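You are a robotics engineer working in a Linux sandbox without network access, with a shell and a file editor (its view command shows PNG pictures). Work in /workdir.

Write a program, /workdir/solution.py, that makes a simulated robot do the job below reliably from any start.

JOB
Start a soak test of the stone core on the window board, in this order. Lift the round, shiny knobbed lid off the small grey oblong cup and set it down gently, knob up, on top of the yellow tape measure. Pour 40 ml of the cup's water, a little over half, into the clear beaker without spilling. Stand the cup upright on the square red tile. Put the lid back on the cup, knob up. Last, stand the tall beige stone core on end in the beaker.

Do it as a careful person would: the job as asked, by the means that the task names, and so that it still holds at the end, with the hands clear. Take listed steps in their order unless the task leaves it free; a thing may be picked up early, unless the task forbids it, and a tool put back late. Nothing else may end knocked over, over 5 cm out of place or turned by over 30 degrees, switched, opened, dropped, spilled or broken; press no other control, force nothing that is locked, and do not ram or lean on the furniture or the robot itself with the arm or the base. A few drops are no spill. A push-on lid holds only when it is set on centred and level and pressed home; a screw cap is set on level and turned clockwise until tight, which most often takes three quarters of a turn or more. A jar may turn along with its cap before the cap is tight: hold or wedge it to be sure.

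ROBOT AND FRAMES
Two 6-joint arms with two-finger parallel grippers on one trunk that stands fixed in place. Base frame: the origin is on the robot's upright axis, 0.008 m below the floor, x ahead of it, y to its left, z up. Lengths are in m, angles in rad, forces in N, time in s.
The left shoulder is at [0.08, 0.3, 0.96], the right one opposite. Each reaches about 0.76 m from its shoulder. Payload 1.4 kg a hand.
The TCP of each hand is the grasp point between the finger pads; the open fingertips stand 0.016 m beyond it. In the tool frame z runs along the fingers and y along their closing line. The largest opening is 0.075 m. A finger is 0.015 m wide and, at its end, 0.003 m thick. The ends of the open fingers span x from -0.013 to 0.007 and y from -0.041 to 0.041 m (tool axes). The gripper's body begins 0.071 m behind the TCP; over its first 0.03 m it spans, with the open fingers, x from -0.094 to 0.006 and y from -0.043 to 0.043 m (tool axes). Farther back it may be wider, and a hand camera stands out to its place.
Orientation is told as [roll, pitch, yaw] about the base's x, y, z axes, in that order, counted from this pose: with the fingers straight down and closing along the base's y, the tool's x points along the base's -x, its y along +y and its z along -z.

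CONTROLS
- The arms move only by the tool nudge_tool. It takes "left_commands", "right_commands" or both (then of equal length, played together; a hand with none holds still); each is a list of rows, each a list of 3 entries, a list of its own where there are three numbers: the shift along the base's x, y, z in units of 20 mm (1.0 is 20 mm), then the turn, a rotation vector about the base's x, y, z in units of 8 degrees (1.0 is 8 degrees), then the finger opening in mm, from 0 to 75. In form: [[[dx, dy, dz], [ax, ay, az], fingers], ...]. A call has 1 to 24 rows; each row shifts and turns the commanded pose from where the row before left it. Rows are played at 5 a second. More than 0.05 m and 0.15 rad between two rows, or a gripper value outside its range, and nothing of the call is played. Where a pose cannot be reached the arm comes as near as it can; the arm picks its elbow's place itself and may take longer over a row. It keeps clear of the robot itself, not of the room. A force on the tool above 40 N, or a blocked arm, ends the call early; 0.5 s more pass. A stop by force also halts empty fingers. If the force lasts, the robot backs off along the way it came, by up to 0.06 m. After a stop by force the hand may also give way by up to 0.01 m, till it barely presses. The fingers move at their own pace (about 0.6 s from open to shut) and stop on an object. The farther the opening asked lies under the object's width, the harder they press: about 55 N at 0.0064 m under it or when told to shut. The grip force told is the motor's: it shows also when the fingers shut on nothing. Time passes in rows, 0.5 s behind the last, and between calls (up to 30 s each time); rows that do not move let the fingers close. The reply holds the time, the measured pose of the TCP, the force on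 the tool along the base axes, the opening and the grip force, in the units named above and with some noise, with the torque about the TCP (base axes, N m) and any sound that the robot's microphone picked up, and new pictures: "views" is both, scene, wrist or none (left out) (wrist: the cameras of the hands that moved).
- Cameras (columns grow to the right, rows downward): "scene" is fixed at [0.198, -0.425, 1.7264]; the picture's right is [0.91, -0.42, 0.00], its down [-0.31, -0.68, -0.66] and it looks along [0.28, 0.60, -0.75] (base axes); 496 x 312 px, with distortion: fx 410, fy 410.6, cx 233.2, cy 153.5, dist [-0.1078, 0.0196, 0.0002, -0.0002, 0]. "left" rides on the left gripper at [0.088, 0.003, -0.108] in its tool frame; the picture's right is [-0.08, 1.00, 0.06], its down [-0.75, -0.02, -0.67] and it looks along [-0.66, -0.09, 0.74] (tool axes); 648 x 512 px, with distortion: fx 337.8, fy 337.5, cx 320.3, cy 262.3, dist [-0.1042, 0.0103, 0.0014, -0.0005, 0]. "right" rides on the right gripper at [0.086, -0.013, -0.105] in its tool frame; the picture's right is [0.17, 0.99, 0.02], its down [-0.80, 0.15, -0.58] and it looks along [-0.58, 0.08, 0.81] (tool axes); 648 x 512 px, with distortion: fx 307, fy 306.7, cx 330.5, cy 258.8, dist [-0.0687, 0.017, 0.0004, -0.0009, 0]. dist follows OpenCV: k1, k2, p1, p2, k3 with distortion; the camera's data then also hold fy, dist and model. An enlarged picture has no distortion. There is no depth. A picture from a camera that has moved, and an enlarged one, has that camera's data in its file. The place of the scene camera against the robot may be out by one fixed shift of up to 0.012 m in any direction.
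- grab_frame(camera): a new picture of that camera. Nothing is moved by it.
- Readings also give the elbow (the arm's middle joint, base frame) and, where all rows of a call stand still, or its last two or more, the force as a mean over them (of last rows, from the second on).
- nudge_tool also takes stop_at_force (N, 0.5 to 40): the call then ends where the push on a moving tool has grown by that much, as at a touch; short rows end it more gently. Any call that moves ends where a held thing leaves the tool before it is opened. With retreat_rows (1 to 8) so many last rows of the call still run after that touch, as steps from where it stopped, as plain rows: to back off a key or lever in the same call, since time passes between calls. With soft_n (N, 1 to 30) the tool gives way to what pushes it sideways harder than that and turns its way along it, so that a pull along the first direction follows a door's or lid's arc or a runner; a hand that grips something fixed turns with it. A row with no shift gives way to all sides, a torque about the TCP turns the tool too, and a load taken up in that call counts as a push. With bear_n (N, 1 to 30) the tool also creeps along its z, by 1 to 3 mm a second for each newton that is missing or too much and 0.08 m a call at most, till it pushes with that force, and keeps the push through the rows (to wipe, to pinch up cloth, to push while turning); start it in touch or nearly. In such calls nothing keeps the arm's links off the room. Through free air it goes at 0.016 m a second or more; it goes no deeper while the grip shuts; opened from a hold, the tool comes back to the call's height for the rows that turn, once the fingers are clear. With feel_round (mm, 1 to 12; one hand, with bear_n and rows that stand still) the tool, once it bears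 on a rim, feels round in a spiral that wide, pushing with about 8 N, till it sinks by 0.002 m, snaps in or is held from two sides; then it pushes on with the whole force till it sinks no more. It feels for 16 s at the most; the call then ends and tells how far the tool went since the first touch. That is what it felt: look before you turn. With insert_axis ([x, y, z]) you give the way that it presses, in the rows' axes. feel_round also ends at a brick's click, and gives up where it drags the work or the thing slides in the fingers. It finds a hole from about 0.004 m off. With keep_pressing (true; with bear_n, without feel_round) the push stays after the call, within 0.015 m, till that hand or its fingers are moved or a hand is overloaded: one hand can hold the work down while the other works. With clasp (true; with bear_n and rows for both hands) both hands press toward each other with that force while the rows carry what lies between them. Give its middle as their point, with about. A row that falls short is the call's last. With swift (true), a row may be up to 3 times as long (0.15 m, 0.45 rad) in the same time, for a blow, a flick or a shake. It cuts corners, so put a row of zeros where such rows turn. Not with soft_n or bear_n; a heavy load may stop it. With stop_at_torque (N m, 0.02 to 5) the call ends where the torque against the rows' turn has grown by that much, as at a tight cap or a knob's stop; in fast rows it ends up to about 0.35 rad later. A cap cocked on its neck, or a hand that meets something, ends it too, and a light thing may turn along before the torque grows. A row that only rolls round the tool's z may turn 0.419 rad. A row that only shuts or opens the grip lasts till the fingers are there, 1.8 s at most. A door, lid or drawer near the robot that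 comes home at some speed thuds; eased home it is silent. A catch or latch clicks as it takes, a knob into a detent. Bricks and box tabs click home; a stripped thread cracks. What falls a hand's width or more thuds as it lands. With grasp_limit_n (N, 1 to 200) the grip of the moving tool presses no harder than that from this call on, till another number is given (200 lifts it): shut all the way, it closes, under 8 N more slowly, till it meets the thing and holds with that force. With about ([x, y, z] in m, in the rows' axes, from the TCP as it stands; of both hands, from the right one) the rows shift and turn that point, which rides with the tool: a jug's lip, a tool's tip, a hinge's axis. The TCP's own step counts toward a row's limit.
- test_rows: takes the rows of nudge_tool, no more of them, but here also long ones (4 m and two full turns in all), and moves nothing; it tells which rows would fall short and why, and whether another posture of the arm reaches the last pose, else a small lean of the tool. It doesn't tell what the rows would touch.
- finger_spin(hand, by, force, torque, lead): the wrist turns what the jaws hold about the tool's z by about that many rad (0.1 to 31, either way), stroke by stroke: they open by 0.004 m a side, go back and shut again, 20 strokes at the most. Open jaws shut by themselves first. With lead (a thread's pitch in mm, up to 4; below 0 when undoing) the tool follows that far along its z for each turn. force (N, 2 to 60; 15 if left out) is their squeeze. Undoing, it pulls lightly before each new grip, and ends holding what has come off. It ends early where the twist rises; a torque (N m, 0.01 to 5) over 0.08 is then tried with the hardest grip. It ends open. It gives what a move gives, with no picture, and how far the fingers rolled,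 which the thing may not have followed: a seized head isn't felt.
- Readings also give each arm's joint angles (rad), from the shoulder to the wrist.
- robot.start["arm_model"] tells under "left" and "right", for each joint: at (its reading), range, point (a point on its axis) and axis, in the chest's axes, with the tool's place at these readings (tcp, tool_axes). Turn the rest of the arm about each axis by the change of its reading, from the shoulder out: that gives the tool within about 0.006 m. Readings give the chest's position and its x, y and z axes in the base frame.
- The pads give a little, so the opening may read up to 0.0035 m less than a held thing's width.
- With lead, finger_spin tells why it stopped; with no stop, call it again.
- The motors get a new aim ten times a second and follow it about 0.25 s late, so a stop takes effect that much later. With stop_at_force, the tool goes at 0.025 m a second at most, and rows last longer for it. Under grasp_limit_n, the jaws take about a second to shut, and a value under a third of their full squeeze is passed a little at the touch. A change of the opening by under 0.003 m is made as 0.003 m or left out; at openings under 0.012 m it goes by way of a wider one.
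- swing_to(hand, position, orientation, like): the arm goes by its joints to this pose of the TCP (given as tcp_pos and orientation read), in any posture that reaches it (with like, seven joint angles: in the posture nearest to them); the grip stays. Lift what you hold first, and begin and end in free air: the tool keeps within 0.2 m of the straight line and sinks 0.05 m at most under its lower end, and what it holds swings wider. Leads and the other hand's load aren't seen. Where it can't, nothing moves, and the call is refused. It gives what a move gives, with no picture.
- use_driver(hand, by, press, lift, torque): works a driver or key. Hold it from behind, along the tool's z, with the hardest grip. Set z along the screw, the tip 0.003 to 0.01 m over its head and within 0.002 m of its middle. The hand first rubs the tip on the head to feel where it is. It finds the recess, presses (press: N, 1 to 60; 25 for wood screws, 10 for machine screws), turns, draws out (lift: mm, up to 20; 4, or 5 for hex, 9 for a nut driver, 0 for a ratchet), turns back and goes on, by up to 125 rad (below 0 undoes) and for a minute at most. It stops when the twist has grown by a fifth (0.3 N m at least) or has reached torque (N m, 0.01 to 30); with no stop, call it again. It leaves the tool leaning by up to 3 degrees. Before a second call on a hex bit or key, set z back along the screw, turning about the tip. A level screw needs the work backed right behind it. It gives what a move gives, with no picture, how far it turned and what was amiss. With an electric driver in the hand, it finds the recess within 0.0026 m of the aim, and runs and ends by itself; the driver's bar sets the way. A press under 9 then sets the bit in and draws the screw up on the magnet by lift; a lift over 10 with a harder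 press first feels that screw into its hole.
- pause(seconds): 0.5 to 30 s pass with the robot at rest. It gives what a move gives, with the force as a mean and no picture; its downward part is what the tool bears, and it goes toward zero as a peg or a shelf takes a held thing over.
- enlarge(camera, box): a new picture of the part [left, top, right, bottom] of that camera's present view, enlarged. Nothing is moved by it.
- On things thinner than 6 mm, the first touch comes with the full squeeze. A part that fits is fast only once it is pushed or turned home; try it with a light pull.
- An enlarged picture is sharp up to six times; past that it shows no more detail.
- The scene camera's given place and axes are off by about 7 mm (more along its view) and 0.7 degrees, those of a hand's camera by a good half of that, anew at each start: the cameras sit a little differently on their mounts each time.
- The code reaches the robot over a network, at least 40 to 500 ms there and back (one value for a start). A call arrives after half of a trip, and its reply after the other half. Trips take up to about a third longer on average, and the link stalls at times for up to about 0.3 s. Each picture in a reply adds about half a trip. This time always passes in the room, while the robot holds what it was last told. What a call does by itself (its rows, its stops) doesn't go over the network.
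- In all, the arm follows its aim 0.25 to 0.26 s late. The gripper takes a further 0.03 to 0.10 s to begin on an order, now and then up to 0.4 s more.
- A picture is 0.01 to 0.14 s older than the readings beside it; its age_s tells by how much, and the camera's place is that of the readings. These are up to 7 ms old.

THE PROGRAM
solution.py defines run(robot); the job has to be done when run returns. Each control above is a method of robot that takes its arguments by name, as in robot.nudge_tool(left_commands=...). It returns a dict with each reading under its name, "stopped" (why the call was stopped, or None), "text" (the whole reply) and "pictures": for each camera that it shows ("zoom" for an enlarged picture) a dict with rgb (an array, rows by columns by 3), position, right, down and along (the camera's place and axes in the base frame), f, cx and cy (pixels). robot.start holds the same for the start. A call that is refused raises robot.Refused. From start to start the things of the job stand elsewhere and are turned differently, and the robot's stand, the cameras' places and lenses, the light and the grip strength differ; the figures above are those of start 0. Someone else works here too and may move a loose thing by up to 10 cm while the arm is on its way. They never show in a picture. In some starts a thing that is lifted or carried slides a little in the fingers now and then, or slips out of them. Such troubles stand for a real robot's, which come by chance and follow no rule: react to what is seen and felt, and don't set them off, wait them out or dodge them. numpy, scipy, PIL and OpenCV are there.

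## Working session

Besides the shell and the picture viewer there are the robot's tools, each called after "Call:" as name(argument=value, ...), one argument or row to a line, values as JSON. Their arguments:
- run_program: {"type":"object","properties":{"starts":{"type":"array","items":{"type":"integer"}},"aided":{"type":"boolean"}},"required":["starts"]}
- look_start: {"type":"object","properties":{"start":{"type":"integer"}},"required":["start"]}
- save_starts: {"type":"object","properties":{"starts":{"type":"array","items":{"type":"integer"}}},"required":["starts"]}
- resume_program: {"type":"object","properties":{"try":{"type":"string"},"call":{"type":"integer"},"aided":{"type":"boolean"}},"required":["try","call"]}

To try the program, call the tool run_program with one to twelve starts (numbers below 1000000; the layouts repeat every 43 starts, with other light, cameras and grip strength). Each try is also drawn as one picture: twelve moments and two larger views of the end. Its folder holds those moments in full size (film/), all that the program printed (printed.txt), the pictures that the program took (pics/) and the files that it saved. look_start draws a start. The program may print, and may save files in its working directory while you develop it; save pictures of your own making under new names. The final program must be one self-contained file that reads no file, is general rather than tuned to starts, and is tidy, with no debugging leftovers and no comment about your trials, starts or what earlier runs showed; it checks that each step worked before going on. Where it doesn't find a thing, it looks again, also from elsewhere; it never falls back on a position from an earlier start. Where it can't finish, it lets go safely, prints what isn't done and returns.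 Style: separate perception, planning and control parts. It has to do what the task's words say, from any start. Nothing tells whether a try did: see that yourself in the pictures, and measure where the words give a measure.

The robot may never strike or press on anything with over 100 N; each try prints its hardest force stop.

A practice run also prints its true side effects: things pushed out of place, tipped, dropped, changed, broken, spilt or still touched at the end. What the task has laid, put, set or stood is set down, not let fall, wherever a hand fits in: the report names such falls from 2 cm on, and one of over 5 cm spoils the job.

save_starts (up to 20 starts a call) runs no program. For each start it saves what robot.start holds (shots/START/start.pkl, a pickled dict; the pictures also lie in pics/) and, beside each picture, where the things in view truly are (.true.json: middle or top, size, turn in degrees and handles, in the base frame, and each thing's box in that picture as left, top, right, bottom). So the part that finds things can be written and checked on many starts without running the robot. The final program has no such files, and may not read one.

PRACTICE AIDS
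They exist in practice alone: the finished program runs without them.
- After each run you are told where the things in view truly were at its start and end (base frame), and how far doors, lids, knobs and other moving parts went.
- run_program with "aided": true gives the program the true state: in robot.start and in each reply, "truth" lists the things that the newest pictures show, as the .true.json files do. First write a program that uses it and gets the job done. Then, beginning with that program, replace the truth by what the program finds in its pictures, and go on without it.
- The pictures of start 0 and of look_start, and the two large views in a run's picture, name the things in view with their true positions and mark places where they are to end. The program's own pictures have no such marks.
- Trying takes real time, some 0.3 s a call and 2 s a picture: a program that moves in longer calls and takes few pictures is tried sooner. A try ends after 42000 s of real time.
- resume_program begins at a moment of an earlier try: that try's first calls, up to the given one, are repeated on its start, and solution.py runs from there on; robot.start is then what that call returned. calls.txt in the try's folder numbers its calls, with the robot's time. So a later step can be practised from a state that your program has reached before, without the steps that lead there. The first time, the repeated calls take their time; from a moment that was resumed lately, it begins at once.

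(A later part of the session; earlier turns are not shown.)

Call:
run_program(
  starts=[113,181,197,199,203,174,175,177],
  aided=true,
)

```text
start 113: the program ran to its end; ended at 199 s after 127 calls; force stops 0; side effects: none; picture: runs/025_start113/film.png
truly, at the start (base frame, m): plug middle [0.472, 0.015, 0.958], turned 159.0 degrees; tape measure middle [0.359, 0.065, 0.898], turned -86.0 degrees; gauging cup middle [0.472, 0.015, 0.907], turned 159.0 degrees; test beaker middle [0.501, 0.128, 0.915], turned 175.0 degrees; lifted quarry tile middle [0.458, 0.397, 0.88], turned 10.0 degrees; stone core middle [0.5, -0.151, 0.942], turned 136.0 degrees; scrap of red barrier tape middle [0.43, -0.228, 0.876], its own corners [[0.35, -0.22, 0.87], [0.361, -0.27, 0.874], [0.51, -0.238, 0.872], [0.5, -0.189, 0.87]], 81% lying open; yellow card middle [0.334, -0.172, 0.871], its own corners [[0.31, -0.144, 0.87], [0.308, -0.199, 0.87], [0.358, -0.2, 0.87], [0.36, -0.146, 0.87]], 100% lying open; tape measure hook middle [0.362, 0.023, 0.883], slid to -0.0 (shut 0.0, open 0.074); laser level middle [0.45, 0.591, 0.991], turned -106.0 degrees; laser level power button middle [0.385, 0.61, 0.912], slid to -0.0 (shut 0.0, open 0.003); offcut of red cord middle [0.405, 0.701, 0.875]
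truly, at the end (base frame, m): plug middle [0.457, 0.396, 0.978], turned -162.0 degrees; tape measure middle [0.359, 0.065, 0.898], turned -86.0 degrees; gauging cup middle [0.457, 0.397, 0.927], turned -170.0 degrees; test beaker middle [0.501, 0.128, 0.915], turned 175.0 degrees; lifted quarry tile middle [0.458, 0.397, 0.88], turned 10.0 degrees; stone core middle [0.505, 0.126, 0.946], turned 147.0 degrees; laser level head middle [0.455, 0.59, 1.025], turned to 0.0 degrees (shut 0.0, open 360.0); laser level power button middle [0.385, 0.61, 0.912], slid to -0.0 (shut 0.0, open 0.003); laser level middle [0.45, 0.591, 0.991], turned -106.0 degrees; yellow card middle [0.334, -0.172, 0.871], its own corners [[0.31, -0.144, 0.87], [0.308, -0.199, 0.87], [0.358, -0.2, 0.87], [0.36, -0.146, 0.87]], 100% lying open; offcut of red cord middle [0.405, 0.701, 0.875]; scrap of red barrier tape middle [0.43, -0.228, 0.876], its own corners [[0.35, -0.22, 0.87], [0.361, -0.27, 0.874], [0.51, -0.238, 0.872], [0.5, -0.189, 0.87]], 81% lying open
truly, parts that move: tape measure hook slides from 0 (shut) to 74 (open) mm: -0 at the start, -0 to -0 on the way, -0 at the end; laser level power button slides from 0 (shut) to 3 (open) mm: -0 at the start, -0 to -0 on the way, -0 at the end; laser level head turns from 0 (shut) to 360 (open) degrees: 0 at the start, 0 to 0 on the way, 0 at the end; front window left casement turns from 0 (shut) to 75 (open) degrees: 0 at the start, 0 to 0 on the way, 0 at the end; front window right casement turns from 0 (shut) to 75 (open) degrees: 0 at the start, 0 to 0 on the way, 0 at the end
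Done: find the things
Done: set the lid on the tape measure
Poured 38.4 ml of 109.8 ml.
Done: pour 40 ml into the beaker and stand the cup on the tile
Done: put the lid back on the cup
Done: stand the core in the beaker
Done: check that all still stands in its place

start 181: the program ran to its end; ended at 186 s after 132 calls; force stops 0; side effects: none; picture: runs/025_start181/film.png
truly, at the start (base frame, m): plug middle [0.453, -0.034, 0.957], turned -160.0 degrees; tape measure middle [0.361, 0.062, 0.896], turned 14.0 degrees; gauging cup middle [0.453, -0.034, 0.906], turned -160.0 degrees; test beaker middle [0.52, 0.102, 0.913], turned 14.0 degrees; lifted quarry tile middle [0.435, 0.378, 0.878], turned 52.0 degrees; stone core middle [0.529, -0.165, 0.941], turned -3.0 degrees; scrap of red barrier tape middle [0.432, -0.23, 0.874], its own corners [[0.352, -0.219, 0.868], [0.362, -0.27, 0.872], [0.512, -0.242, 0.871], [0.504, -0.193, 0.868]], 81% lying open; yellow card middle [0.338, -0.171, 0.869], its own corners [[0.315, -0.142, 0.868], [0.311, -0.197, 0.868], [0.361, -0.2, 0.868], [0.365, -0.145, 0.869]], 100% lying open; laser level head middle [0.483, 0.587, 1.023], turned to 0.0 degrees (shut 0.0, open 360.0); laser level middle [0.478, 0.588, 0.989], turned -108.0 degrees; laser level power button middle [0.414, 0.609, 0.91], slid to -0.0 (shut 0.0, open 0.003); offcut of red cord middle [0.461, 0.685, 0.873]
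truly, at the end (base frame, m): plug middle [0.437, 0.382, 0.977], turned -109.0 degrees; tape measure middle [0.361, 0.062, 0.896], turned 14.0 degrees; gauging cup middle [0.437, 0.38, 0.926], turned -170.0 degrees; test beaker middle [0.52, 0.102, 0.913], turned 14.0 degrees; lifted quarry tile middle [0.435, 0.378, 0.878], turned 52.0 degrees; stone core middle [0.522, 0.099, 0.945], turned -24.0 degrees; laser level power button middle [0.414, 0.609, 0.91], slid to -0.0 (shut 0.0, open 0.003); laser level middle [0.478, 0.588, 0.989], turned -108.0 degrees; yellow card middle [0.338, -0.171, 0.869], its own corners [[0.315, -0.142, 0.868], [0.311, -0.197, 0.868], [0.361, -0.2, 0.868], [0.365, -0.145, 0.869]], 100% lying open; scrap of red barrier tape middle [0.432, -0.23, 0.874], its own corners [[0.352, -0.219, 0.868], [0.362, -0.27, 0.872], [0.512, -0.242, 0.871], [0.504, -0.193, 0.868]], 81% lying open; offcut of red cord middle [0.461, 0.685, 0.873]; tape measure hook middle [0.402, 0.072, 0.881], slid to -0.0 (shut 0.0, open 0.074)
truly, parts that move: laser level head turns from 0 (shut) to 360 (open) degrees: 0 at the start, 0 to 0 on the way, 0 at the end; laser level power button slides from 0 (shut) to 3 (open) mm: -0 at the start, -0 to -0 on the way, -0 at the end; front window left casement turns from 0 (shut) to 75 (open) degrees: 0 at the start, 0 to 0 on the way, 0 at the end; tape measure hook slides from 0 (shut) to 74 (open) mm: -0 at the start, -0 to -0 on the way, -0 at the end; front window right casement turns from 0 (shut) to 75 (open) degrees: 0 at the start, 0 to 0 on the way, 0 at the end
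Done: find the things
Done: set the lid on the tape measure
Poured 40.8 ml of 112.1 ml.
Done: pour 40 ml into the beaker and stand the cup on the tile
Done: put the lid back on the cup
Done: stand the core in the beaker
Done: check that all still stands in its place

start 197: the program ran to its end; ended at 191 s after 134 calls; force stops 0; side effects: none; picture: runs/025_start197/film.png
truly, at the start (base frame, m): plug middle [0.413, 0.06, 0.963], turned -110.0 degrees; tape measure middle [0.384, 0.218, 0.901], turned -57.0 degrees; gauging cup middle [0.413, 0.06, 0.912], turned -110.0 degrees; test beaker middle [0.548, 0.144, 0.919], turned -10.0 degrees; lifted quarry tile middle [0.431, 0.387, 0.884], turned 144.0 degrees; stone core middle [0.549, -0.032, 0.947], turned -164.0 degrees; scrap of red barrier tape middle [0.496, -0.183, 0.88], its own corners [[0.415, -0.181, 0.874], [0.431, -0.231, 0.878], [0.576, -0.186, 0.877], [0.563, -0.139, 0.874]], 81% lying open; tape measure hook middle [0.406, 0.182, 0.887], slid to -0.0 (shut 0.0, open 0.073); laser level middle [0.449, 0.635, 0.995], turned -101.0 degrees; laser level head middle [0.454, 0.634, 1.029], turned to 0.0 degrees (shut 0.0, open 360.0)
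truly, at the end (base frame, m): plug middle [0.435, 0.39, 0.983], turned -60.0 degrees; tape measure middle [0.384, 0.217, 0.901], turned -57.0 degrees; gauging cup middle [0.435, 0.39, 0.932], turned 10.0 degrees; test beaker middle [0.548, 0.144, 0.919], turned -10.0 degrees; lifted quarry tile middle [0.431, 0.387, 0.884], turned 144.0 degrees; stone core middle [0.551, 0.141, 0.951], turned -154.0 degrees; laser level head middle [0.454, 0.634, 1.029], turned to 0.0 degrees (shut 0.0, open 360.0); laser level middle [0.449, 0.635, 0.995], turned -101.0 degrees; tape measure hook middle [0.406, 0.182, 0.887], slid to -0.0 (shut 0.0, open 0.073); offcut of red cord middle [0.435, 0.752, 0.879]; yellow card middle [0.395, -0.135, 0.875], its own corners [[0.369, -0.109, 0.874], [0.372, -0.164, 0.874], [0.422, -0.162, 0.874], [0.419, -0.107, 0.875]], 100% lying open; scrap of red barrier tape middle [0.496, -0.183, 0.88], its own corners [[0.415, -0.181, 0.874], [0.431, -0.231, 0.878], [0.576, -0.186, 0.877], [0.563, -0.139, 0.874]], 81% lying open
truly, parts that move: tape measure hook slides from 0 (shut) to 73 (open) mm: -0 at the start, -0 to -0 on the way, -0 at the end; laser level head turns from 0 (shut) to 360 (open) degrees: 0 at the start, 0 to 0 on the way, 0 at the end; front window right casement turns from 0 (shut) to 75 (open) degrees: 0 at the start, 0 to 0 on the way, 0 at the end
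Done: find the things
Done: set the lid on the tape measure
Poured 42.4 ml of 113.7 ml.
Done: pour 40 ml into the beaker and stand the cup on the tile
Done: put the lid back on the cup
Done: stand the core in the beaker
Done: check that all still stands in its place

start 199: the program ran to its end; ended at 208 s after 125 calls; force stops 0; side effects: none; picture: runs/025_start199/film.png
truly, at the start (base frame, m): plug middle [0.472, 0.015, 0.958], turned 159.0 degrees; tape measure middle [0.359, 0.065, 0.898], turned -86.0 degrees; gauging cup middle [0.472, 0.015, 0.907], turned 159.0 degrees; test beaker middle [0.501, 0.128, 0.915], turned 175.0 degrees; lifted quarry tile middle [0.458, 0.397, 0.88], turned 10.0 degrees; stone core middle [0.5, -0.151, 0.942], turned 136.0 degrees; scrap of red barrier tape middle [0.43, -0.228, 0.876], its own corners [[0.35, -0.22, 0.87], [0.361, -0.27, 0.874], [0.51, -0.238, 0.872], [0.5, -0.189, 0.87]], 81% lying open; yellow card middle [0.334, -0.172, 0.871], its own corners [[0.31, -0.144, 0.87], [0.308, -0.199, 0.87], [0.358, -0.2, 0.87], [0.36, -0.146, 0.87]], 100% lying open; tape measure hook middle [0.362, 0.023, 0.883], slid to -0.0 (shut 0.0, open 0.074); laser level head middle [0.455, 0.59, 1.025], turned to 0.0 degrees (shut 0.0, open 360.0); laser level middle [0.45, 0.591, 0.991], turned -106.0 degrees; laser level power button middle [0.385, 0.61, 0.912], slid to -0.0 (shut 0.0, open 0.003); offcut of red cord middle [0.405, 0.701, 0.875]
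truly, at the end (base frame, m): plug middle [0.456, 0.398, 0.978], turned -172.0 degrees; tape measure middle [0.359, 0.065, 0.898], turned -86.0 degrees; gauging cup middle [0.456, 0.398, 0.927], turned -170.0 degrees; test beaker middle [0.501, 0.128, 0.915], turned 175.0 degrees; lifted quarry tile middle [0.458, 0.397, 0.88], turned 10.0 degrees; stone core middle [0.503, 0.126, 0.946], turned 136.0 degrees; laser level middle [0.45, 0.591, 0.991], turned -106.0 degrees; yellow card middle [0.334, -0.172, 0.871], its own corners [[0.31, -0.144, 0.87], [0.308, -0.199, 0.87], [0.358, -0.2, 0.87], [0.36, -0.146, 0.87]], 100% lying open; offcut of red cord middle [0.405, 0.701, 0.875]; scrap of red barrier tape middle [0.43, -0.228, 0.876], its own corners [[0.35, -0.22, 0.87], [0.361, -0.27, 0.874], [0.51, -0.238, 0.872], [0.5, -0.189, 0.87]], 81% lying open
truly, parts that move: tape measure hook slides from 0 (shut) to 74 (open) mm: -0 at the start, -0 to -0 on the way, -0 at the end; laser level head turns from 0 (shut) to 360 (open) degrees: 0 at the start, 0 to 0 on the way, 0 at the end; laser level power button slides from 0 (shut) to 3 (open) mm: -0 at the start, -0 to -0 on the way, -0 at the end; front window left casement turns from 0 (shut) to 75 (open) degrees: 0 at the start, 0 to 0 on the way, 0 at the end; front window right casement turns from 0 (shut) to 75 (open) degrees: 0 at the start, 0 to 0 on the way, 0 at the end
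Done: find the things
Done: set the lid on the tape measure
Poured 39.2 ml of 110.6 ml.
Done: pour 40 ml into the beaker and stand the cup on the tile
Done: put the lid back on the cup
Done: stand the core in the beaker
Done: check that all still stands in its place

start 203: the program ran to its end; ended at 227 s after 131 calls; force stops 0; side effects: small scoop tipped; spilled 68 ml or g; something was spilt; picture: runs/025_start203/film.png
truly, at the start (base frame, m): plug middle [0.472, -0.059, 0.951], turned -176.0 degrees; tape measure middle [0.485, 0.045, 0.89], turned -14.0 degrees; gauging cup middle [0.472, -0.059, 0.9], turned -176.0 degrees; test beaker middle [0.425, 0.161, 0.908], turned -18.0 degrees; lifted quarry tile middle [0.486, 0.315, 0.873], turned 179.0 degrees; stone core middle [0.424, -0.174, 0.935], turned -84.0 degrees; yellow card middle [0.353, -0.2, 0.864], its own corners [[0.33, -0.171, 0.863], [0.326, -0.226, 0.863], [0.376, -0.229, 0.863], [0.38, -0.174, 0.863]], 100% lying open; scrap of red barrier tape middle [0.448, -0.26, 0.869], its own corners [[0.368, -0.248, 0.863], [0.377, -0.299, 0.867], [0.527, -0.272, 0.865], [0.519, -0.223, 0.863]], 81% lying open; laser level middle [0.496, 0.559, 0.984], turned -108.0 degrees
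truly, at the end (base frame, m): plug middle [0.486, 0.043, 0.93], turned -137.0 degrees; tape measure middle [0.486, 0.045, 0.89], turned -14.0 degrees; gauging cup middle [0.528, -0.029, 0.91], turned -173.0 degrees; test beaker middle [0.425, 0.161, 0.908], turned -18.0 degrees; lifted quarry tile middle [0.486, 0.315, 0.873], turned 179.0 degrees; stone core middle [0.424, -0.174, 0.935], turned -84.0 degrees; laser level middle [0.496, 0.559, 0.984], turned -108.0 degrees; yellow card middle [0.353, -0.2, 0.863], its own corners [[0.33, -0.171, 0.863], [0.326, -0.226, 0.863], [0.376, -0.229, 0.863], [0.38, -0.174, 0.863]], 100% lying open; scrap of red barrier tape middle [0.448, -0.26, 0.869], its own corners [[0.368, -0.248, 0.863], [0.377, -0.299, 0.867], [0.527, -0.272, 0.865], [0.519, -0.223, 0.863]], 81% lying open
truly, parts that move: laser level head turns from 0 (shut) to 360 (open) degrees: 0 at the start, 0 to 0 on the way, 0 at the end; laser level power button slides from 0 (shut) to 3 (open) mm: -0 at the start, -0 to -0 on the way, -0 at the end; front window left casement turns from 0 (shut) to 75 (open) degrees: 0 at the start, 0 to 0 on the way, 0 at the end; front window right casement turns from 0 (shut) to 75 (open) degrees: 0 at the start, 0 to 0 on the way, 0 at the end
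Done: find the things
Done: set the lid on the tape measure
Trouble: the left arm stopped: stopped in row 6 (left hand): the held thing left the tool; the commanded pose is now the measured one
Trouble: the cup isn't where it was
Trouble: the cup isn't where it was
Trouble: the cup can't be found
Trouble: the cup isn't where it was
Trouble: the cup can't be found
Trouble: the cup isn't where it was
Trouble: the cup isn't where it was
NOT done: pour 40 ml into the beaker and stand the cup on the tile
NOT done: put the lid back on the cup
NOT done: stand the core in the beaker
NOT done: check that all still stands in its place

start 174: the program ran to its end; ended at 172 s after 126 calls; force stops 0; side effects: none; picture: runs/025_start174/film.png
truly, at the start (base frame, m): plug middle [0.417, 0.033, 0.945], turned -65.0 degrees; tape measure middle [0.39, 0.157, 0.883], turned -86.0 degrees; gauging cup middle [0.417, 0.033, 0.894], turned -65.0 degrees; test beaker middle [0.459, 0.262, 0.902], turned -169.0 degrees; lifted quarry tile middle [0.385, 0.408, 0.867], turned -83.0 degrees; stone core middle [0.532, 0.031, 0.929], turned -116.0 degrees; laser level head middle [0.392, 0.674, 1.012], turned to 0.0 degrees (shut 0.0, open 360.0); laser level middle [0.387, 0.675, 0.978], turned -100.0 degrees; yellow card middle [0.356, -0.096, 0.858], its own corners [[0.329, -0.071, 0.857], [0.333, -0.126, 0.857], [0.383, -0.122, 0.857], [0.379, -0.067, 0.857]], 100% lying open; scrap of red barrier tape middle [0.458, -0.141, 0.863], its own corners [[0.378, -0.142, 0.857], [0.394, -0.19, 0.861], [0.539, -0.142, 0.859], [0.524, -0.095, 0.857]], 81% lying open
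truly, at the end (base frame, m): plug middle [0.382, 0.407, 0.965], turned -15.0 degrees; tape measure middle [0.39, 0.157, 0.883], turned -86.0 degrees; gauging cup middle [0.383, 0.407, 0.914], turned 10.0 degrees; test beaker middle [0.459, 0.262, 0.902], turned -169.0 degrees; lifted quarry tile middle [0.385, 0.408, 0.867], turned -83.0 degrees; stone core middle [0.461, 0.264, 0.933], turned -130.0 degrees; laser level head middle [0.392, 0.674, 1.012], turned to 0.0 degrees (shut 0.0, open 360.0); laser level middle [0.387, 0.675, 0.978], turned -100.0 degrees
truly, parts that move: laser level head turns from 0 (shut) to 360 (open) degrees: 0 at the start, 0 to 0 on the way, 0 at the end; front window right casement turns from 0 (shut) to 75 (open) degrees: 0 at the start, 0 to 0 on the way, 0 at the end; front window left casement turns from 0 (shut) to 75 (open) degrees: 0 at the start, 0 to 0 on the way, 0 at the end; tape measure hook slides from 0 (shut) to 70 (open) mm: -0 at the start, -0 to -0 on the way, -0 at the end; laser level power button slides from 0 (shut) to 3 (open) mm: -0 at the start, -0 to -0 on the way, -0 at the end
Done: find the things
Done: set the lid on the tape measure
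Poured 40.0 ml of 112.1 ml.
Done: pour 40 ml into the beaker and stand the cup on the tile
Done: put the lid back on the cup
Done: stand the core in the beaker
Done: check that all still stands in its place

start 175: the program ran to its end; ended at 240 s after 172 calls; force stops 0; side effects: none; picture: runs/025_start175/film.png
truly, at the start (base frame, m): plug middle [0.545, 0.077, 0.963], turned 87.0 degrees; tape measure middle [0.447, 0.041, 0.902], turned 22.0 degrees; gauging cup middle [0.545, 0.077, 0.912], turned 87.0 degrees; test beaker middle [0.42, 0.247, 0.92], turned -151.0 degrees; lifted quarry tile middle [0.439, 0.467, 0.885], turned 180.0 degrees; stone core middle [0.579, -0.026, 0.947], turned -7.0 degrees; yellow card middle [0.405, -0.095, 0.876], its own corners [[0.377, -0.07, 0.875], [0.382, -0.124, 0.875], [0.432, -0.12, 0.875], [0.427, -0.065, 0.875]], 100% lying open; scrap of red barrier tape middle [0.507, -0.139, 0.88], its own corners [[0.427, -0.14, 0.875], [0.444, -0.188, 0.879], [0.588, -0.138, 0.877], [0.572, -0.091, 0.875]], 81% lying open; laser level power button middle [0.358, 0.687, 0.917], slid to -0.0 (shut 0.0, open 0.003); laser level middle [0.425, 0.677, 0.995], turned -99.0 degrees; tape measure hook middle [0.485, 0.057, 0.887], slid to -0.0 (shut 0.0, open 0.073); offcut of red cord middle [0.404, 0.771, 0.88]
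truly, at the end (base frame, m): plug middle [0.436, 0.469, 0.983], turned 97.0 degrees; tape measure middle [0.447, 0.041, 0.902], turned 22.0 degrees; gauging cup middle [0.438, 0.469, 0.932], turned 10.0 degrees; test beaker middle [0.42, 0.247, 0.92], turned -151.0 degrees; lifted quarry tile middle [0.439, 0.467, 0.885], turned 180.0 degrees; stone core middle [0.423, 0.246, 0.951], turned -17.0 degrees; laser level power button middle [0.358, 0.687, 0.917], slid to -0.0 (shut 0.0, open 0.003); laser level middle [0.425, 0.677, 0.995], turned -99.0 degrees; offcut of red cord middle [0.404, 0.771, 0.88]
truly, parts that move: laser level power button slides from 0 (shut) to 3 (open) mm: -0 at the start, -0 to -0 on the way, -0 at the end; tape measure hook slides from 0 (shut) to 73 (open) mm: -0 at the start, -0 to -0 on the way, -0 at the end; laser level head turns from 0 (shut) to 360 (open) degrees: 0 at the start, 0 to 0 on the way, 0 at the end; front window right casement turns from 0 (shut) to 75 (open) degrees: 0 at the start, 0 to 0 on the way, 0 at the end
Done: find the things
Done: set the lid on the tape measure
Poured 39.2 ml of 110.6 ml.
Done: pour 40 ml into the beaker and stand the cup on the tile
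Done: put the lid back on the cup
Done: stand the core in the beaker
Done: check that all still stands in its place

start 177: the program ran to its end; ended at 239 s after 163 calls; force stops 0; side effects: none; picture: runs/025_start177/film.png
truly, at the start (base frame, m): plug middle [0.42, -0.052, 0.953], turned 55.0 degrees; tape measure middle [0.412, 0.109, 0.892], turned -178.0 degrees; gauging cup middle [0.42, -0.052, 0.902], turned 55.0 degrees; test beaker middle [0.541, 0.081, 0.91], turned -155.0 degrees; lifted quarry tile middle [0.49, 0.391, 0.875], turned 40.0 degrees; stone core middle [0.549, -0.102, 0.937], turned -70.0 degrees; yellow card middle [0.362, -0.142, 0.866], its own corners [[0.339, -0.113, 0.865], [0.335, -0.167, 0.865], [0.384, -0.172, 0.865], [0.389, -0.117, 0.865]], 100% lying open; scrap of red barrier tape middle [0.455, -0.203, 0.871], its own corners [[0.376, -0.19, 0.865], [0.384, -0.241, 0.869], [0.535, -0.216, 0.867], [0.527, -0.167, 0.865]], 81% lying open; tape measure hook middle [0.371, 0.107, 0.877], slid to -0.0 (shut 0.0, open 0.071); laser level middle [0.515, 0.615, 0.986], turned -109.0 degrees; laser level power button middle [0.451, 0.636, 0.907], slid to -0.0 (shut 0.0, open 0.003)
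truly, at the end (base frame, m): plug middle [0.494, 0.392, 0.973], turned 116.0 degrees; tape measure middle [0.412, 0.109, 0.892], turned -178.0 degrees; gauging cup middle [0.494, 0.392, 0.922], turned 10.0 degrees; test beaker middle [0.541, 0.081, 0.91], turned -155.0 degrees; lifted quarry tile middle [0.49, 0.391, 0.875], turned 40.0 degrees; stone core middle [0.543, 0.079, 0.941], turned -71.0 degrees; laser level head middle [0.52, 0.613, 1.02], turned to 0.0 degrees (shut 0.0, open 360.0); laser level middle [0.515, 0.615, 0.986], turned -109.0 degrees; yellow card middle [0.362, -0.142, 0.866], its own corners [[0.339, -0.113, 0.865], [0.335, -0.167, 0.865], [0.384, -0.172, 0.865], [0.389, -0.117, 0.865]], 100% lying open; scrap of red barrier tape middle [0.455, -0.203, 0.871], its own corners [[0.376, -0.19, 0.865], [0.384, -0.241, 0.869], [0.535, -0.216, 0.867], [0.527, -0.167, 0.865]], 81% lying open; tape measure hook middle [0.371, 0.107, 0.877], slid to -0.0 (shut 0.0, open 0.071); offcut of red cord middle [0.499, 0.71, 0.87]
truly, parts that move: tape measure hook slides from 0 (shut) to 71 (open) mm: -0 at the start, -0 to -0 on the way, -0 at the end; laser level power button slides from 0 (shut) to 3 (open) mm: -0 at the start, -0 to -0 on the way, -0 at the end; laser level head turns from 0 (shut) to 360 (open) degrees: 0 at the start, 0 to 0 on the way, 0 at the end; front window right casement turns from 0 (shut) to 75 (open) degrees: 0 at the start, 0 to 0 on the way, 0 at the end
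Done: find the things
Done: set the lid on the tape measure
Poured 39.2 ml of 111.3 ml.
Done: pour 40 ml into the beaker and stand the cup on the tile
Done: put the lid back on the cup
Done: stand the core in the beaker
Done: check that all still stands in its place
```

```bash
cd /workdir; grep -n "STOPPED" runs/025_start203/trace.txt | head -3; awk '/== move.*cup/{f=1} f{print; n++} n>40{exit}' runs/025_start203/trace.txt | cut -c1-260; echo; awk '/== move.*cup/{f=1} f{print; n++} n>45{exit}' runs/023_start94/trace.txt | cut -c1-260
```

```text
70:[55 81s] !! STOPPED stopped in row 6 (left hand): the held thing left the tool; the commanded pose is now the measured one ['time_s: 81.0', 'stopped in row 6 (left hand): the held thing left the tool; the commanded pose is now the measured one']
[42 65s] == move left cup to tile pitch 50 cost 4.7
[42 65s] >> left measure_water cpu 16
[43 69s]    mv l 5 at [ 384   12 1063] err [-0.4 -0.6 -0.4] [ 0.1 -0.3 -0.1] open 33.1
[44 69s]    look +lid 100/76 [-0.6  0.2 -0.1] +cup 100/88 [-0.3  0.7 -0.4] +tape 38/80 [ 0.1  1.  -0.1] +core 100/94 [-0.3  0.6  0.8] +beak 58/92 [ 0.4 -0.2  0.5] .tile 26/77 [ 1.1  0.7 -0.6]
[44 69s]      vs truth lid [-3  5  0] cup [-2  3  0] tape [-4  5  0] core [-1  4  1] beak [-5  4  0]
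[45 69s] == water 72.1
[45 69s] >> left take cup cpu 16
[46 72s]    mv l 6 at [431 -58 963] err [-1.3 -0.1  1.9] [-0.2  0.1 -0.3] open 73.8
[47 72s]    look +lid 100/81 [-0.2  0.1  0.4] +cup 100/94 [ 0.2  0.2 -0.1] +tape 48/75 [-0.1 -0.7 -0.2] +core 93/89 [-0.6 -0.5  0.4]
[47 72s]      vs truth lid [-3  5  0] cup [-2  4  0] tape [-4  4 -1] core [-2  3  1]
[48 74s]    mv l 8 at [485 -53 919] err [0.3 0.5 1.9] [-0.   0.1  0.2] open 73.8
[49 74s]    look +lid 100/62 [0.4 0.5 0.2] +cup 100/94 [-0.7 -0.3 -0.2] +tape 47/83 [ 1.4  1.3 -0.7] +core 44/90 [-0.1  0.2  0.5]
[49 74s]      vs truth lid [-4  5  0] cup [-2  3  0] tape [-3  5 -1] core [-2  3  1]
[50 75s]    mv l 1 at [484 -53 918] err [ 0.8 -0.1 -1.6] [-0.2 -0.2  0.1] open 73.8
[51 76s]    mv l 1 at [484 -53 918] err [ 0.  -0.3 -2.1] [-0.1 -0.1  0. ] open 58.0
[52 77s]    mv l 1 at [484 -53 918] err [ 2.3  0.3 -1.8] [-0.2 -0.3 -0. ] open 58.0
[53 79s]    mv l 5 at [484 -53 943] err [ 1.9  0.6 -5.4] [ 0.1 -0.  -0.1] open 58.0
[54 79s]      align False [0. 0. 0.] [0. 0. 0.]
[54 79s]    look H:cup 100/90 [-1.  -0.  -1.2][-0.5 -0.9 -0.3] +lid 100/78 [0.1 0.3 1.5] +tape 48/83 [-0.2 -0.4  0. ] +core 46/81 [-0.3  0.2  0.8]
[54 79s]      vs truth lid [-4  5  1] tape [-3  5  0] core [-2  4  1] cup [-3  4  0] tilt 0.1/0
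[55 81s] !! STOPPED stopped in row 6 (left hand): the held thing left the tool; the commanded pose is now the measured one ['time_s: 81.0', 'stopped in row 6 (left hand): the held thing left the tool; the commanded pose is now the measured one']
[55 81s] !! TROUBLE in take the left arm stopped: stopped in row 6 (left hand): the held thing left the tool; the commanded pose is now the measured one
[55 81s] >> left back_off cpu 17
[56 83s]    mv l 1 at [ 487  -52 1008] err [-0.7 -0.4 -0.3] [ 0.1 -0.   0. ] open 74.2
[57 85s]    mv l 8 at [ 433  -56 1052] err [ 0.  -1.   1.2] [ 0.1 -0.1  0.1] open 74.2
[58 86s]    mv l 5 at [409 -42 996] err [ 1.1  1.6 -2.7] [0.2 0.4 0.2] open 74.2
[59 86s]      align True [-0.3  0.2 -0.7] [ 0.1  0.2 -0. ]
[59 86s]    look +lid 100/85 [0.6 0.2 0.1] +tape 42/87 [-0.9  0.4  0.2] +core 97/90 [0.3 0.  0.8]
[59 86s]      vs truth lid [-3  5  0] tape [-4  5  0] core [-2  4  1]
[60 89s]    mv l 4 at [ 352  -35 1026] err [-1.  -1.9 -2.1] [0.2 0.1 0. ] open 74.2
[61 89s]    look +lid 98/81 [ 0.9 -0.3 -0.7] +tape 42/84 [ 0.  -1.  -0.4] +core 86/93 [ 0.5 -0.6  0.2] +beak 37/91 [0.7 0.8 0.3]
[61 89s]      vs truth lid [-3  5 -1] cup [-15  -3 -10] tape [-4  4 -1] core [-2  3  1] beak [-4  5  0]
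[61 89s] == move left cup to tile pitch 40 cost 5.7
[61 89s] >> left take cup cpu 21
[62 94s]    mv l 6 at [482 -26 980] err [0.1 0.9 3.3] [-0.2 -0.3  0.3] open 74.2
[63 94s]      align False [0. 0. 0.] [0. 0. 0.]
[63 94s]    look +lid 100/76 [-1.2 -0.1 -0.8] ?cup 100/40 [ 1.5 -3.5 -1.4] .tape 23/69 [-1.   1.3 -0.2] +core 59/98 [-1.1  1.4 -0.6]
[63 94s]      vs truth lid [-4  5 -1] core [-3  5  0]
[63 94s] !! TROUBLE in take the cup isn't where it was
[63 94s] >> left back_off cpu 22
[64 97s]    mv l 8 at [ 438  -18 1034] err [-0.1 -1.2 -3.3] [ 0.2  0.5 -0.2] open 74.2

[39 63s] == move right cup to spot pitch 50 cost 7.9
[40 69s]    mv l 12 at [ 230  429 1060] err [-0.9  1.5  1. ] [0.2 0.1 0.3] open 32.8
[41 72s]    mv r 14 at [ 220 -159 1100] err [-0.2  0.8 -0.6] [0.  0.4 0.6] open 74.8
[43 74s]    mv r 8 at [ 340  -19 1099] err [-0.8  0.   1.7] [ 0.2  0.2 -0.1] open 74.8
[45 76s]    mv r 6 at [ 330    0 1150] err [ 1.1 -0.2 -1.7] [-0.5  0.4 -0.2] open 74.8
[47 79s]    mv r 7 at [ 359  -80 1090] err [ 0.6  0.1 -0.2] [-0.1 -0.2 -0.1] open 74.8
[48 79s]      align True [ 2.5 14.1  9.9] [ 3.7 -2.9  0.7]
[48 79s]      align True [-0.   0.6 -1. ] [-0.  -0.1 -0. ]
[48 79s]      align True [ 0.8 16.3  8.5] [ 3.8 -2.3  0.6]
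[48 79s]      align True [ 0.7 14.4 12. ] [ 3.5 -3.   0.7]
[48 79s]      align True [5.3 9.9 9. ] [ 2.8 -4.1  0.4]
[48 79s]      align True [-0.5  0.7 -0.2] [-0.2 -0.1  0. ]
[48 79s] >> right take cup cpu 18
[49 82s]    mv r 9 at [504  77 967] err [-0.1  0.2  5.6] [ 0.2 -0.3  0.1] open 74.8
[50 82s]    look +lid 55/77 [-0.1 -0.9  0.1] +cup 100/88 [ 0.8  2.4 -0.7] .tape 23/65 [ 0.1 -0.7 -0.4] +core 32/79 [2.1 2.4 0.2] +beak 74/62 [-0.8 -0.2  0.5] +tile 80/81 [-0.8  2.6 -0.7]
[50 82s]      vs truth lid [7 3 0] cup [ 9  6 -1] core [9 3 0] beak [6 4 0] tile [ 5  4 -1]
[51 85s]    mv r 9 at [539 120 923] err [-0.3  0.4  4.3] [ 0.  -0.2  0.4] open 74.8
[52 85s]    look +cup 100/87 [-1.8 -0.6 -0.6] +beak 44/63 [-0.1  2.1  0.1] +tile 81/73 [ 1.   2.1 -0.3]
[52 85s]      vs truth cup [7 5 0] beak [ 5  5 -1] tile [ 6  4 -1]
[53 86s]    mv r 1 at [537 120 923] err [-0.   0.7  0.4] [-0.1 -0.1 -0. ] open 74.8
[54 87s]    mv r 1 at [537 120 923] err [ 0.7 -0.  -0.2] [-0.2  0.  -0.1] open 58.5
[55 88s]    mv r 1 at [537 120 923] err [ 0.6  1.9 -0. ] [ 0.2 -0.3  0. ] open 58.2
[56 90s]    mv r 5 at [537 120 948] err [1.  2.8 6.6] [ 0.3 -0.5  0.1] open 59.1
[57 90s]    look H:cup 100/21 [-7.4 -0.6  5.7][ 0.3 -3.9 -0.5] H:cup 97/88 [12.2  0.8 28.7][-0.5  2.1  0.2] +beak 61/80 [0.4 0.5 0.2] +tile 91/86 [-1.3  2.  -0. ]
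[57 90s]      vs truth beak [6 5 0] tile [ 5  5 -1] cup [5 3 0] tilt 1.4/1
[57 90s] >> right put cpu 19
[58 92s]    mv r 4 at [527 107 975] err [3.4 2.6 2.3] [ 0.7 -0.7  0.2] open 59.1
[59 93s]    mv r 4 at [527 107 957] err [2.2 1.5 2.9] [ 0.3 -0.4  0.1] open 59.1
[60 93s]      align True [-0.3  0.4  0.5] [ 0.1 -0.   0.1]
[60 93s]    look H:cup 97/81 [-0.   0.3  0. ][-0.4 -0.1 -0.1] +beak 61/78 [ 0.4  0.8 -0.2] +tile 87/78 [ 0.4  2.  -0.4]
[60 93s]      vs truth beak [ 6  5 -1] tile [ 5  5 -1] cup [ 7  4 -2] tilt 0.6/1
[61 95s]    mv r 5 at [527 107 947] err [2.4 1.7 6.1] [ 0.6 -0.5  0.3] open 59.1
[61 95s] >> right let_go cpu 19
[62 96s]    mv r 2 at [527 107 947] err [1.5 1.3 4.7] [ 0.4 -0.4  0.4] open 59.1
[63 97s]    mv r 1 at [527 107 947] err [1.2 1.4 4.3] [ 0.3 -0.3  0.3] open 73.9
[64 99s]    mv r 8 at [492  64 990] err [ 1.  -0.1 -4.2] [-0.   0.3 -0.2] open 73.9
[64 99s] >> right inspect cup cpu 19
[65 99s]    look +lid 70/75 [-0.2 -0.1  0.1] +cup 100/86 [ 0.8  1.3 -0.9] .tape 26/59 [-1.1 -3.8  0.3] +core 36/93 [3.8 2.8 0.3] +beak 84/61 [-0.2 -1.2  0.3] +tile 76/53 [-0.7  0.8 -0.4]
[65 99s]      vs truth lid [7 3 0] cup [ 9  7 -1] core [13  6  0] beak [6 5 0] tile [ 4  5 -1]
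[65 99s] !! TROUBLE in take the cup slid in the fingers
[65 99s] >> right back_off cpu 20
[66 102s]    mv r 8 at [ 456   22 1034] err [ 1.3  0.1 -1.7] [-0.1  0.1 -0. ] open 73.9
[66 102s] == move right cup to spot pitch 50 cost 8.0
[66 102s] >> right take cup cpu 21
[67 105s]    mv r 5 at [496  68 975] err [-0.8 -0.   2.5] [-0.  -0.2  0. ] open 73.9
[68 105s]    look +lid 70/74 [-0.  -0.1  0.3] +cup 100/88 [-0.   0.1 -0.6] .tape 26/58 [-0.3 -0.9 -0. ] +core 35/90 [-3.9 -0.7 -0.1] +beak 76/59 [-0.5 -0.8  0.7] +tile 80/80 [ 1.7  1.3 -0.4]
```

View /workdir/runs/025_start203/film.png

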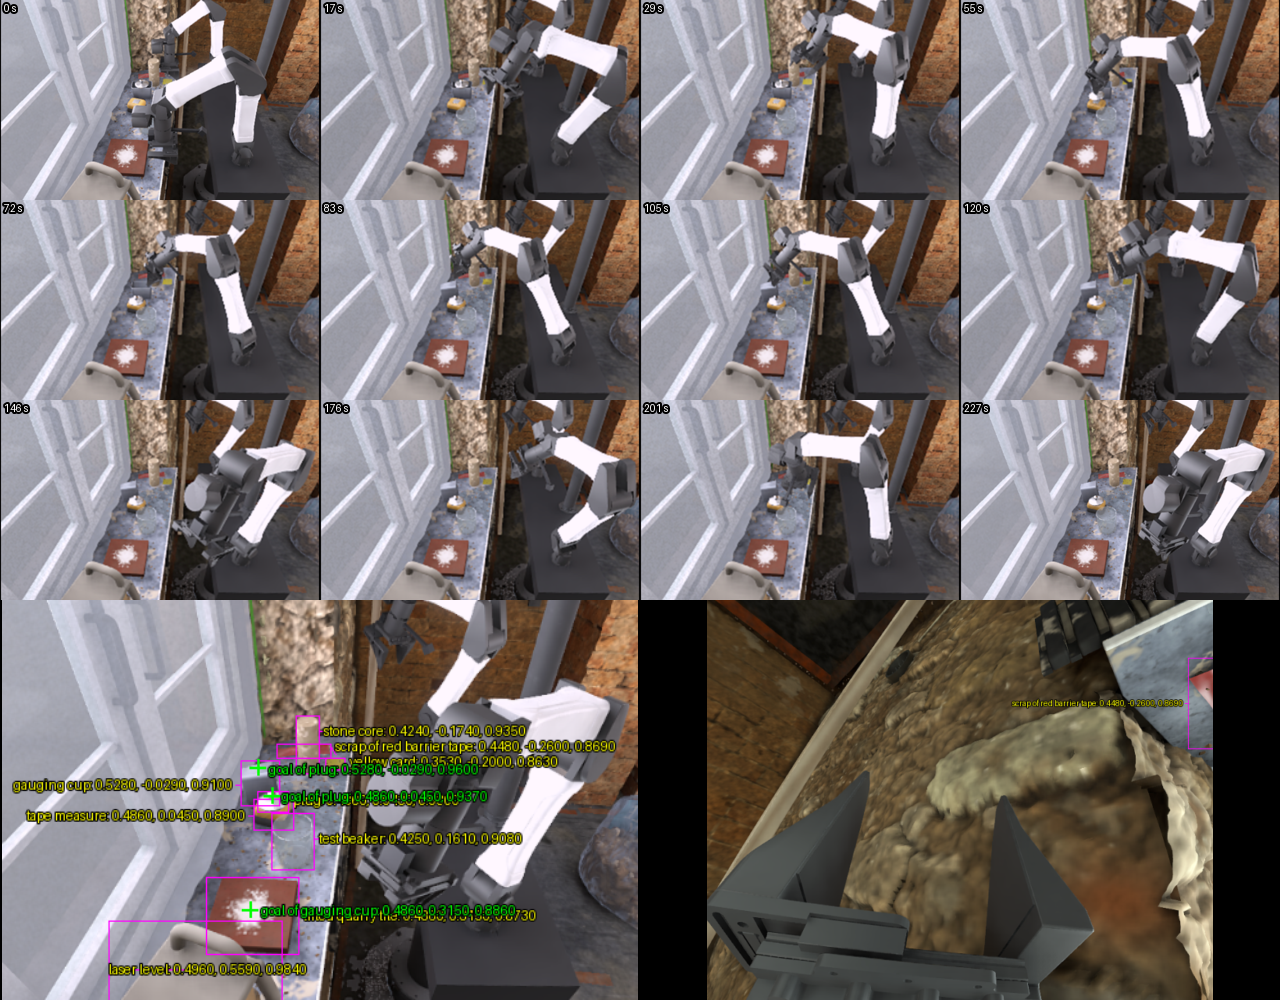

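```bash
cd /workdir && for d in runs/01[4-9]_* runs/02*; do [ -f $d/trace.txt ] || continue; n=$(grep -c "STOPPED.*left the tool" $d/trace.txt); s=$(grep -c "TROUBLE in take the .* slid" $d/trace.txt); m=$(grep -c "TRUE MOVE" $d/trace.txt); nd=$(grep -c "NOT done" $d/printed.txt 2>/dev/null); t=$(grep -c Trouble $d/printed.txt 2>/dev/null); echo -n "${d#runs/}:out$n,slid$s,mv$m,tr$t,nd$nd  "; done; echo
```

```text
014_start17:out0,slid0,mv0,tr0,nd0  014_start2:out1,slid0,mv0,tr1,nd0  014_start26:out2,slid0,mv0,tr2,nd0  014_start29:out0,slid0,mv0,tr8,nd4  014_start3:out0,slid0,mv0,tr0,nd0  014_start8:out1,slid0,mv0,tr1,nd0  014_start9:out1,slid0,mv0,tr9,nd2  016_start11:out0,slid0,mv1,tr0,nd0  016_start12:out0,slid0,mv0,tr0,nd0  016_start27:out0,slid0,mv0,tr0,nd0  016_start29:out0,slid0,mv0,tr0,nd0  016_start32:out0,slid0,mv0,tr1,nd0  016_start5:out0,slid0,mv0,tr0,nd0  016_start6:out0,slid0,mv0,tr16,nd5  016_start9:out0,slid0,mv0,tr0,nd0  017_start0:out0,slid0,mv0,tr1,nd0  017_start1:out0,slid0,mv0,tr0,nd0  017_start10:out0,slid0,mv1,tr0,nd0  017_start14:out0,slid0,mv0,tr1,nd0  017_start4:out0,slid0,mv0,tr0,nd0  017_start6:out0,slid0,mv0,tr0,nd0  019_start0:out0,slid0,mv0,tr1,nd0  020_start15:out1,slid0,mv0,tr1,nd0  020_start16:out0,slid0,mv0,tr0,nd0  020_start18:out0,slid0,mv0,tr0,nd0  020_start20:out0,slid0,mv0,tr0,nd0  020_start21:out0,slid0,mv0,tr8,nd6  020_start22:out0,slid0,mv3,tr0,nd0  020_start24:out0,slid0,mv0,tr0,nd0  020_start57:out0,slid0,mv0,tr0,nd0  021_start21:out0,slid0,mv0,tr1,nd0  021_start25:out0,slid0,mv0,tr0,nd0  021_start28:out0,slid0,mv0,tr0,nd0  021_start30:out0,slid0,mv0,tr0,nd0  021_start31:out0,slid0,mv0,tr0,nd0  021_start56:out0,slid0,mv0,tr0,nd0  021_start62:out0,slid0,mv0,tr0,nd0  021_start66:out1,slid0,mv2,tr8,nd2  023_start112:out0,slid0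,mv0,tr0,nd0  023_start88:out1,slid0,mv0,tr1,nd0  023_start89:out0,slid0,mv1,tr1,nd0  023_start91:out0,slid0,mv0,tr0,nd0  023_start93:out0,slid0,mv0,tr0,nd0  023_start94:out1,slid1,mv1,tr8,nd4  023_start95:out0,slid0,mv0,tr0,nd0  023_start97:out0,slid0,mv0,tr1,nd0  024_start103:out0,slid0,mv0,tr0,nd0  024_start109:out0,slid0,mv0,tr0,nd0  024_start113:out0,slid0,mv0,tr8,nd6  024_start115:out1,slid0,mv0,tr2,nd0  024_start118:out0,slid0,mv0,tr1,nd0  024_start131:out0,slid0,mv0,tr0,nd0  024_start137:out0,slid0,mv0,tr0,nd0  024_start98:out0,slid0,mv0,tr0,nd0  025_start113:out0,slid0,mv0,tr0,nd0  025_start174:out0,slid0,mv0,tr0,nd0  025_start175:out0,slid0,mv0,tr0,nd0  025_start177:out0,slid0,mv0,tr0,nd0  025_start181:out0,slid0,mv0,tr0,nd0  025_start197:out0,slid0,mv0,tr0,nd0  025_start199:out0,slid0,mv0,tr0,nd0  025_start203:out1,slid0,mv0,tr8,nd4  
```

```bash
cd /workdir && cp -r src tmp/src_025 && diff -r tmp/src_021 src | grep -v '^---' | head -220; cat dev/ed.py
```

```text
diff -r tmp/src_021/10_geometry.py src/10_geometry.py
49a50,54
> def swung(frame, centre, angle):
>     """A pose, turned about the upright axis through a centre."""
>     return pose(centre, about(2, angle)) @ shifted(frame, -centre)
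> 
> 
diff -r tmp/src_021/25_things.py src/25_things.py
84a85,86
> # The core's pose when it lies along x with its middle over the origin.
> FALLEN = pose([-CORE.height / 2, 0, 0.0277], about(1, np.pi / 2))
110a113,120
> 
>     @property
>     def middle(self):
>         return (self.foot + self.top) / 2
> 
>     @property
>     def lying(self):
>         return self.shape is CORE and lean(self.pose) > 45 * DEG
diff -r tmp/src_021/35_board.py src/35_board.py
38,40c38,43
< def overhead_grain(views, height):
<     """The views' mean grain on a level plane: only edges that lie in it stay sharp."""
<     total, count = 0, 0.5
> def overhead_grain(views, height, doubt=0.5):
>     """The views' mean grain on a level plane: only edges that lie in it stay sharp.
> 
>     The doubt weakens it where few views show the plane; where none does, it is zero.
>     """
>     total, count = 0, doubt
181c184
<             return cv2.blur(found, (3, 1))
>             return cv2.blur(found, (3, 1)).sum(0)
184,188c187,194
<                        key=lambda each: strengths(each).sum(0).max())
<         found = strengths(rotation)
<         front = found.sum(0).argmax()
<         end = np.cumsum(found[:, front] - 0.6).argmin()
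<         return pose(rotation @ lines[end, front], rotation)
>                        key=lambda each: strengths(each).max())
>         front = lines[ys < 0, strengths(rotation).argmax()] @ rotation.T
>         found = sample(overhead_grain(views, self.height, 0.001), COARSE.cells(front[None]))[0]
>         # The edge begins behind a stretch that is in view and shows none.
>         evidence = np.cumsum((found @ doubled(rotation[:, 0]) - 0.8) * found.any(1))
>         stretch = 15
>         end = stretch + (2 * evidence[stretch:] - evidence[:-stretch]).argmin()
>         return pose(front[end], rotation)
diff -r tmp/src_021/40_finding.py src/40_finding.py
32a33,48
> def spot_fallen(view, places, count):
>     """The likeliest poses of the core on its side, over one of the places."""
>     def best(frames):
>         usual = frames.mean(0)
>         points, tangents, _ = (each[::3] for each in CORE.outline(apply(inv(usual), view.eye)))
>         across = doubled(view.normals(apply(usual, points), tangents @ usual[:3, :3].T))
>         pixels = view.project(apply(frames, points))
>         scores = ((sample(edges, pixels) * across).sum(2) * view.lens.frames(pixels)).mean(1)
>         return Fit(frames[scores.argmax()], score=scores.max())
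> 
>     edges = grain(view.tones, 3)
>     fits = [best(pose(some, about(2, yaw * DEG)) @ FALLEN)
>             for some in np.array_split(places, 8) for yaw in range(-90, 90, 9)]
>     return [fit.pose for fit in sorted(fits, key=lambda fit: fit.score)[-count:]]
> 
> 
82c98
<     # The core's edges are plain; those of cup and lid are easily taken for their neighbours.
>     # An edge is easily taken for its neighbour: the less clear a fit, the more it has to gain.
84c100
<     return fit.pose if unmoved.merit < (0.85 if shape is CORE else 0.42) * fit.merit else grip
>     return fit.pose if unmoved.merit < fit.merit**2 else grip
107c123
<         """What a hand has to keep clear of. A missing thing may stand anywhere near its place."""
>         """What a hand has to keep clear of."""
118,119c134
<                 around = np.r_[ring(0, 0.13, count=12), ring(thing.shape.height, 0.13, count=12)]
<                 solids.append(Solid(thing.foot + around))
>                 solids.append(self._whereabouts(thing))
123a139,145
>     def _whereabouts(self, thing):
>         """Where a missing thing may stand: near its last place, or without one all over."""
>         heights = 0, thing.shape.height
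>         if thing.foot.any():
>             return Solid(thing.foot + np.vstack([ring(z, 0.13, count=12) for z in heights]))
>         return Solid(apply(self.board.frame, box((0, BOARD_DEPTH), (0, 1.4), heights)))
> 
147a170,171
>         if thing is self.core and not fits:
>             fits = self._fallen_cores(views)
151a176,181
>     def _fallen_cores(self, views):
>         places = Chart(0.007).plane(self.board.height)
>         frames = spot_fallen(views[-1], places[self.board.covers(places)], 12)
>         fits = map(self._fitter(replace(self.core, pose=FALLEN), views).fit, frames)
>         return [fit for fit in fits if fit.shown > 0.5 and fit.support > 0.8]
> 
183c213,214
<         freedoms = np.diag([0.005, 0.005, 0.0003, 0, 0, 0 if thing.shape.round else 0.08])
>         turns = thing.lying or not thing.shape.round
>         freedoms = np.diag([0.005, 0.005, 0.0003, 0, 0, 0.08 * turns])
194c225,228
<         """A thing's pose, set upright on the nearest footing."""
>         """A thing's pose, set upright on the nearest footing, or laid level on the board."""
>         if thing.lying:
>             along = about(2, bearing(thing.top - thing.foot))
>             return pose([*thing.middle[:2], self.board.height], along) @ FALLEN
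diff -r tmp/src_021/50_planning.py src/50_planning.py
8,9c8,10
< # How far the water stands under the cup's lip around a pour, and over it as the pour is cut off.
< FREEBOARD, LAST_HEAD = 0.005, 0.0038
> # How far the water stands under the cup's lip before and after a pour, and how high over it
> # when a very small pour and a whole dose are cut off.
> FREEBOARD, LAST_HEADS = 0.005, (0.0027, 0.0038)
78a80,85
>     @classmethod
>     def by_core_middle(cls):
>         """For standing the core up when it has fallen over."""
>         pitch = np.arange(55, 106, 5)
>         return cls(pose(0.075 * UP, aimed(pitch * DEG, 0)), ((pitch - 70) / 30)**2, 0.056, 60)
> 
100,101c107,108
<     ready, flowing, done = (HOLLOW.tilt_for(water, side, head) for water, head in (
<         (volume, -FREEBOARD), (keep, LAST_HEAD), (keep, -FREEBOARD)))
>     ready, done = (HOLLOW.tilt_for(water, side, -FREEBOARD) for water in (volume, keep))
>     flowing = HOLLOW.tilt_for(keep, side, np.interp(volume - keep, (0, DOSE), LAST_HEADS))
349,352c356,359
<         move = direct()
<         if move.cost < fair:
<             return move
<         return cheapest([move, *self._detours(thing, lambda: direct().cost)])
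>         moves = [] if thing.lying else [direct()]
>         if not any(move.cost < fair for move in moves):
>             moves += self._detours(thing, lambda: direct().cost)
>         return cheapest(moves)
379c386,387
<         for arm, grasps in product(self.arms, GRASPS[thing.shape]):
>         choices = [Grasps.by_core_middle()] if thing.lying else GRASPS[thing.shape]
>         for arm, grasps in product(self.arms, choices):
diff -r tmp/src_021/70_arm.py src/70_arm.py
75c75
<         self.follow(arc(pose(base, about(2, angle)) @ shifted(goal, -base), goal, base), BRISK)
>         self.follow(arc(swung(goal, base, angle), goal, base), BRISK)
diff -r tmp/src_021/75_hand.py src/75_hand.py
22c22
<         self.slid = 0.0
>         self.slid, self.tours = 0.0, 0
62c62
<         tools = np.r_[[near], viewpoints(self, (thing.foot + thing.top) / 2, bool(self.held))]
>         tools = np.r_[[near], viewpoints(self, thing.middle, bool(self.held))]
diff -r tmp/src_021/90_job.py src/90_job.py
32c32
<     SHORTFALL = 5 * ML
>     SHORTFALL = 3 * ML
161c161,164
<         views, hand.opening = [], WIDE_OPEN
>         """Views of the board from all round; those of a repeated tour are from other places."""
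>         views, base = [], hand.errors.nominal.base
>         inward = hand.tours % 3 * -4 * DEG * np.sign(base[1])
>         hand.opening, hand.tours = WIDE_OPEN, hand.tours + 1
163c166
<             hand.swing(goal)
>             hand.swing(swung(goal, base, inward))
182,183c185,187
<                 nearest_first = spots[np.argsort(norm(spots - thing.foot, axis=1))]
<                 self.hand.search(thing, [[*thing.foot[:2], board.height], *nearest_first])
>                 points = np.r_[[[*thing.foot[:2], board.height]],
>                                spots[np.argsort(norm(spots - thing.foot, axis=1))]]
>                 self.hand.search(thing, points[board.covers(points)])
def sub(f,a,b):
    import glob
    f=glob.glob('/workdir/src/'+f+'*')[0] if '/' not in f else f
    s=open(f).read(); assert s.count(a)==1,(f,s.count(a),a); open(f,'w').write(s.replace(a,b))
```

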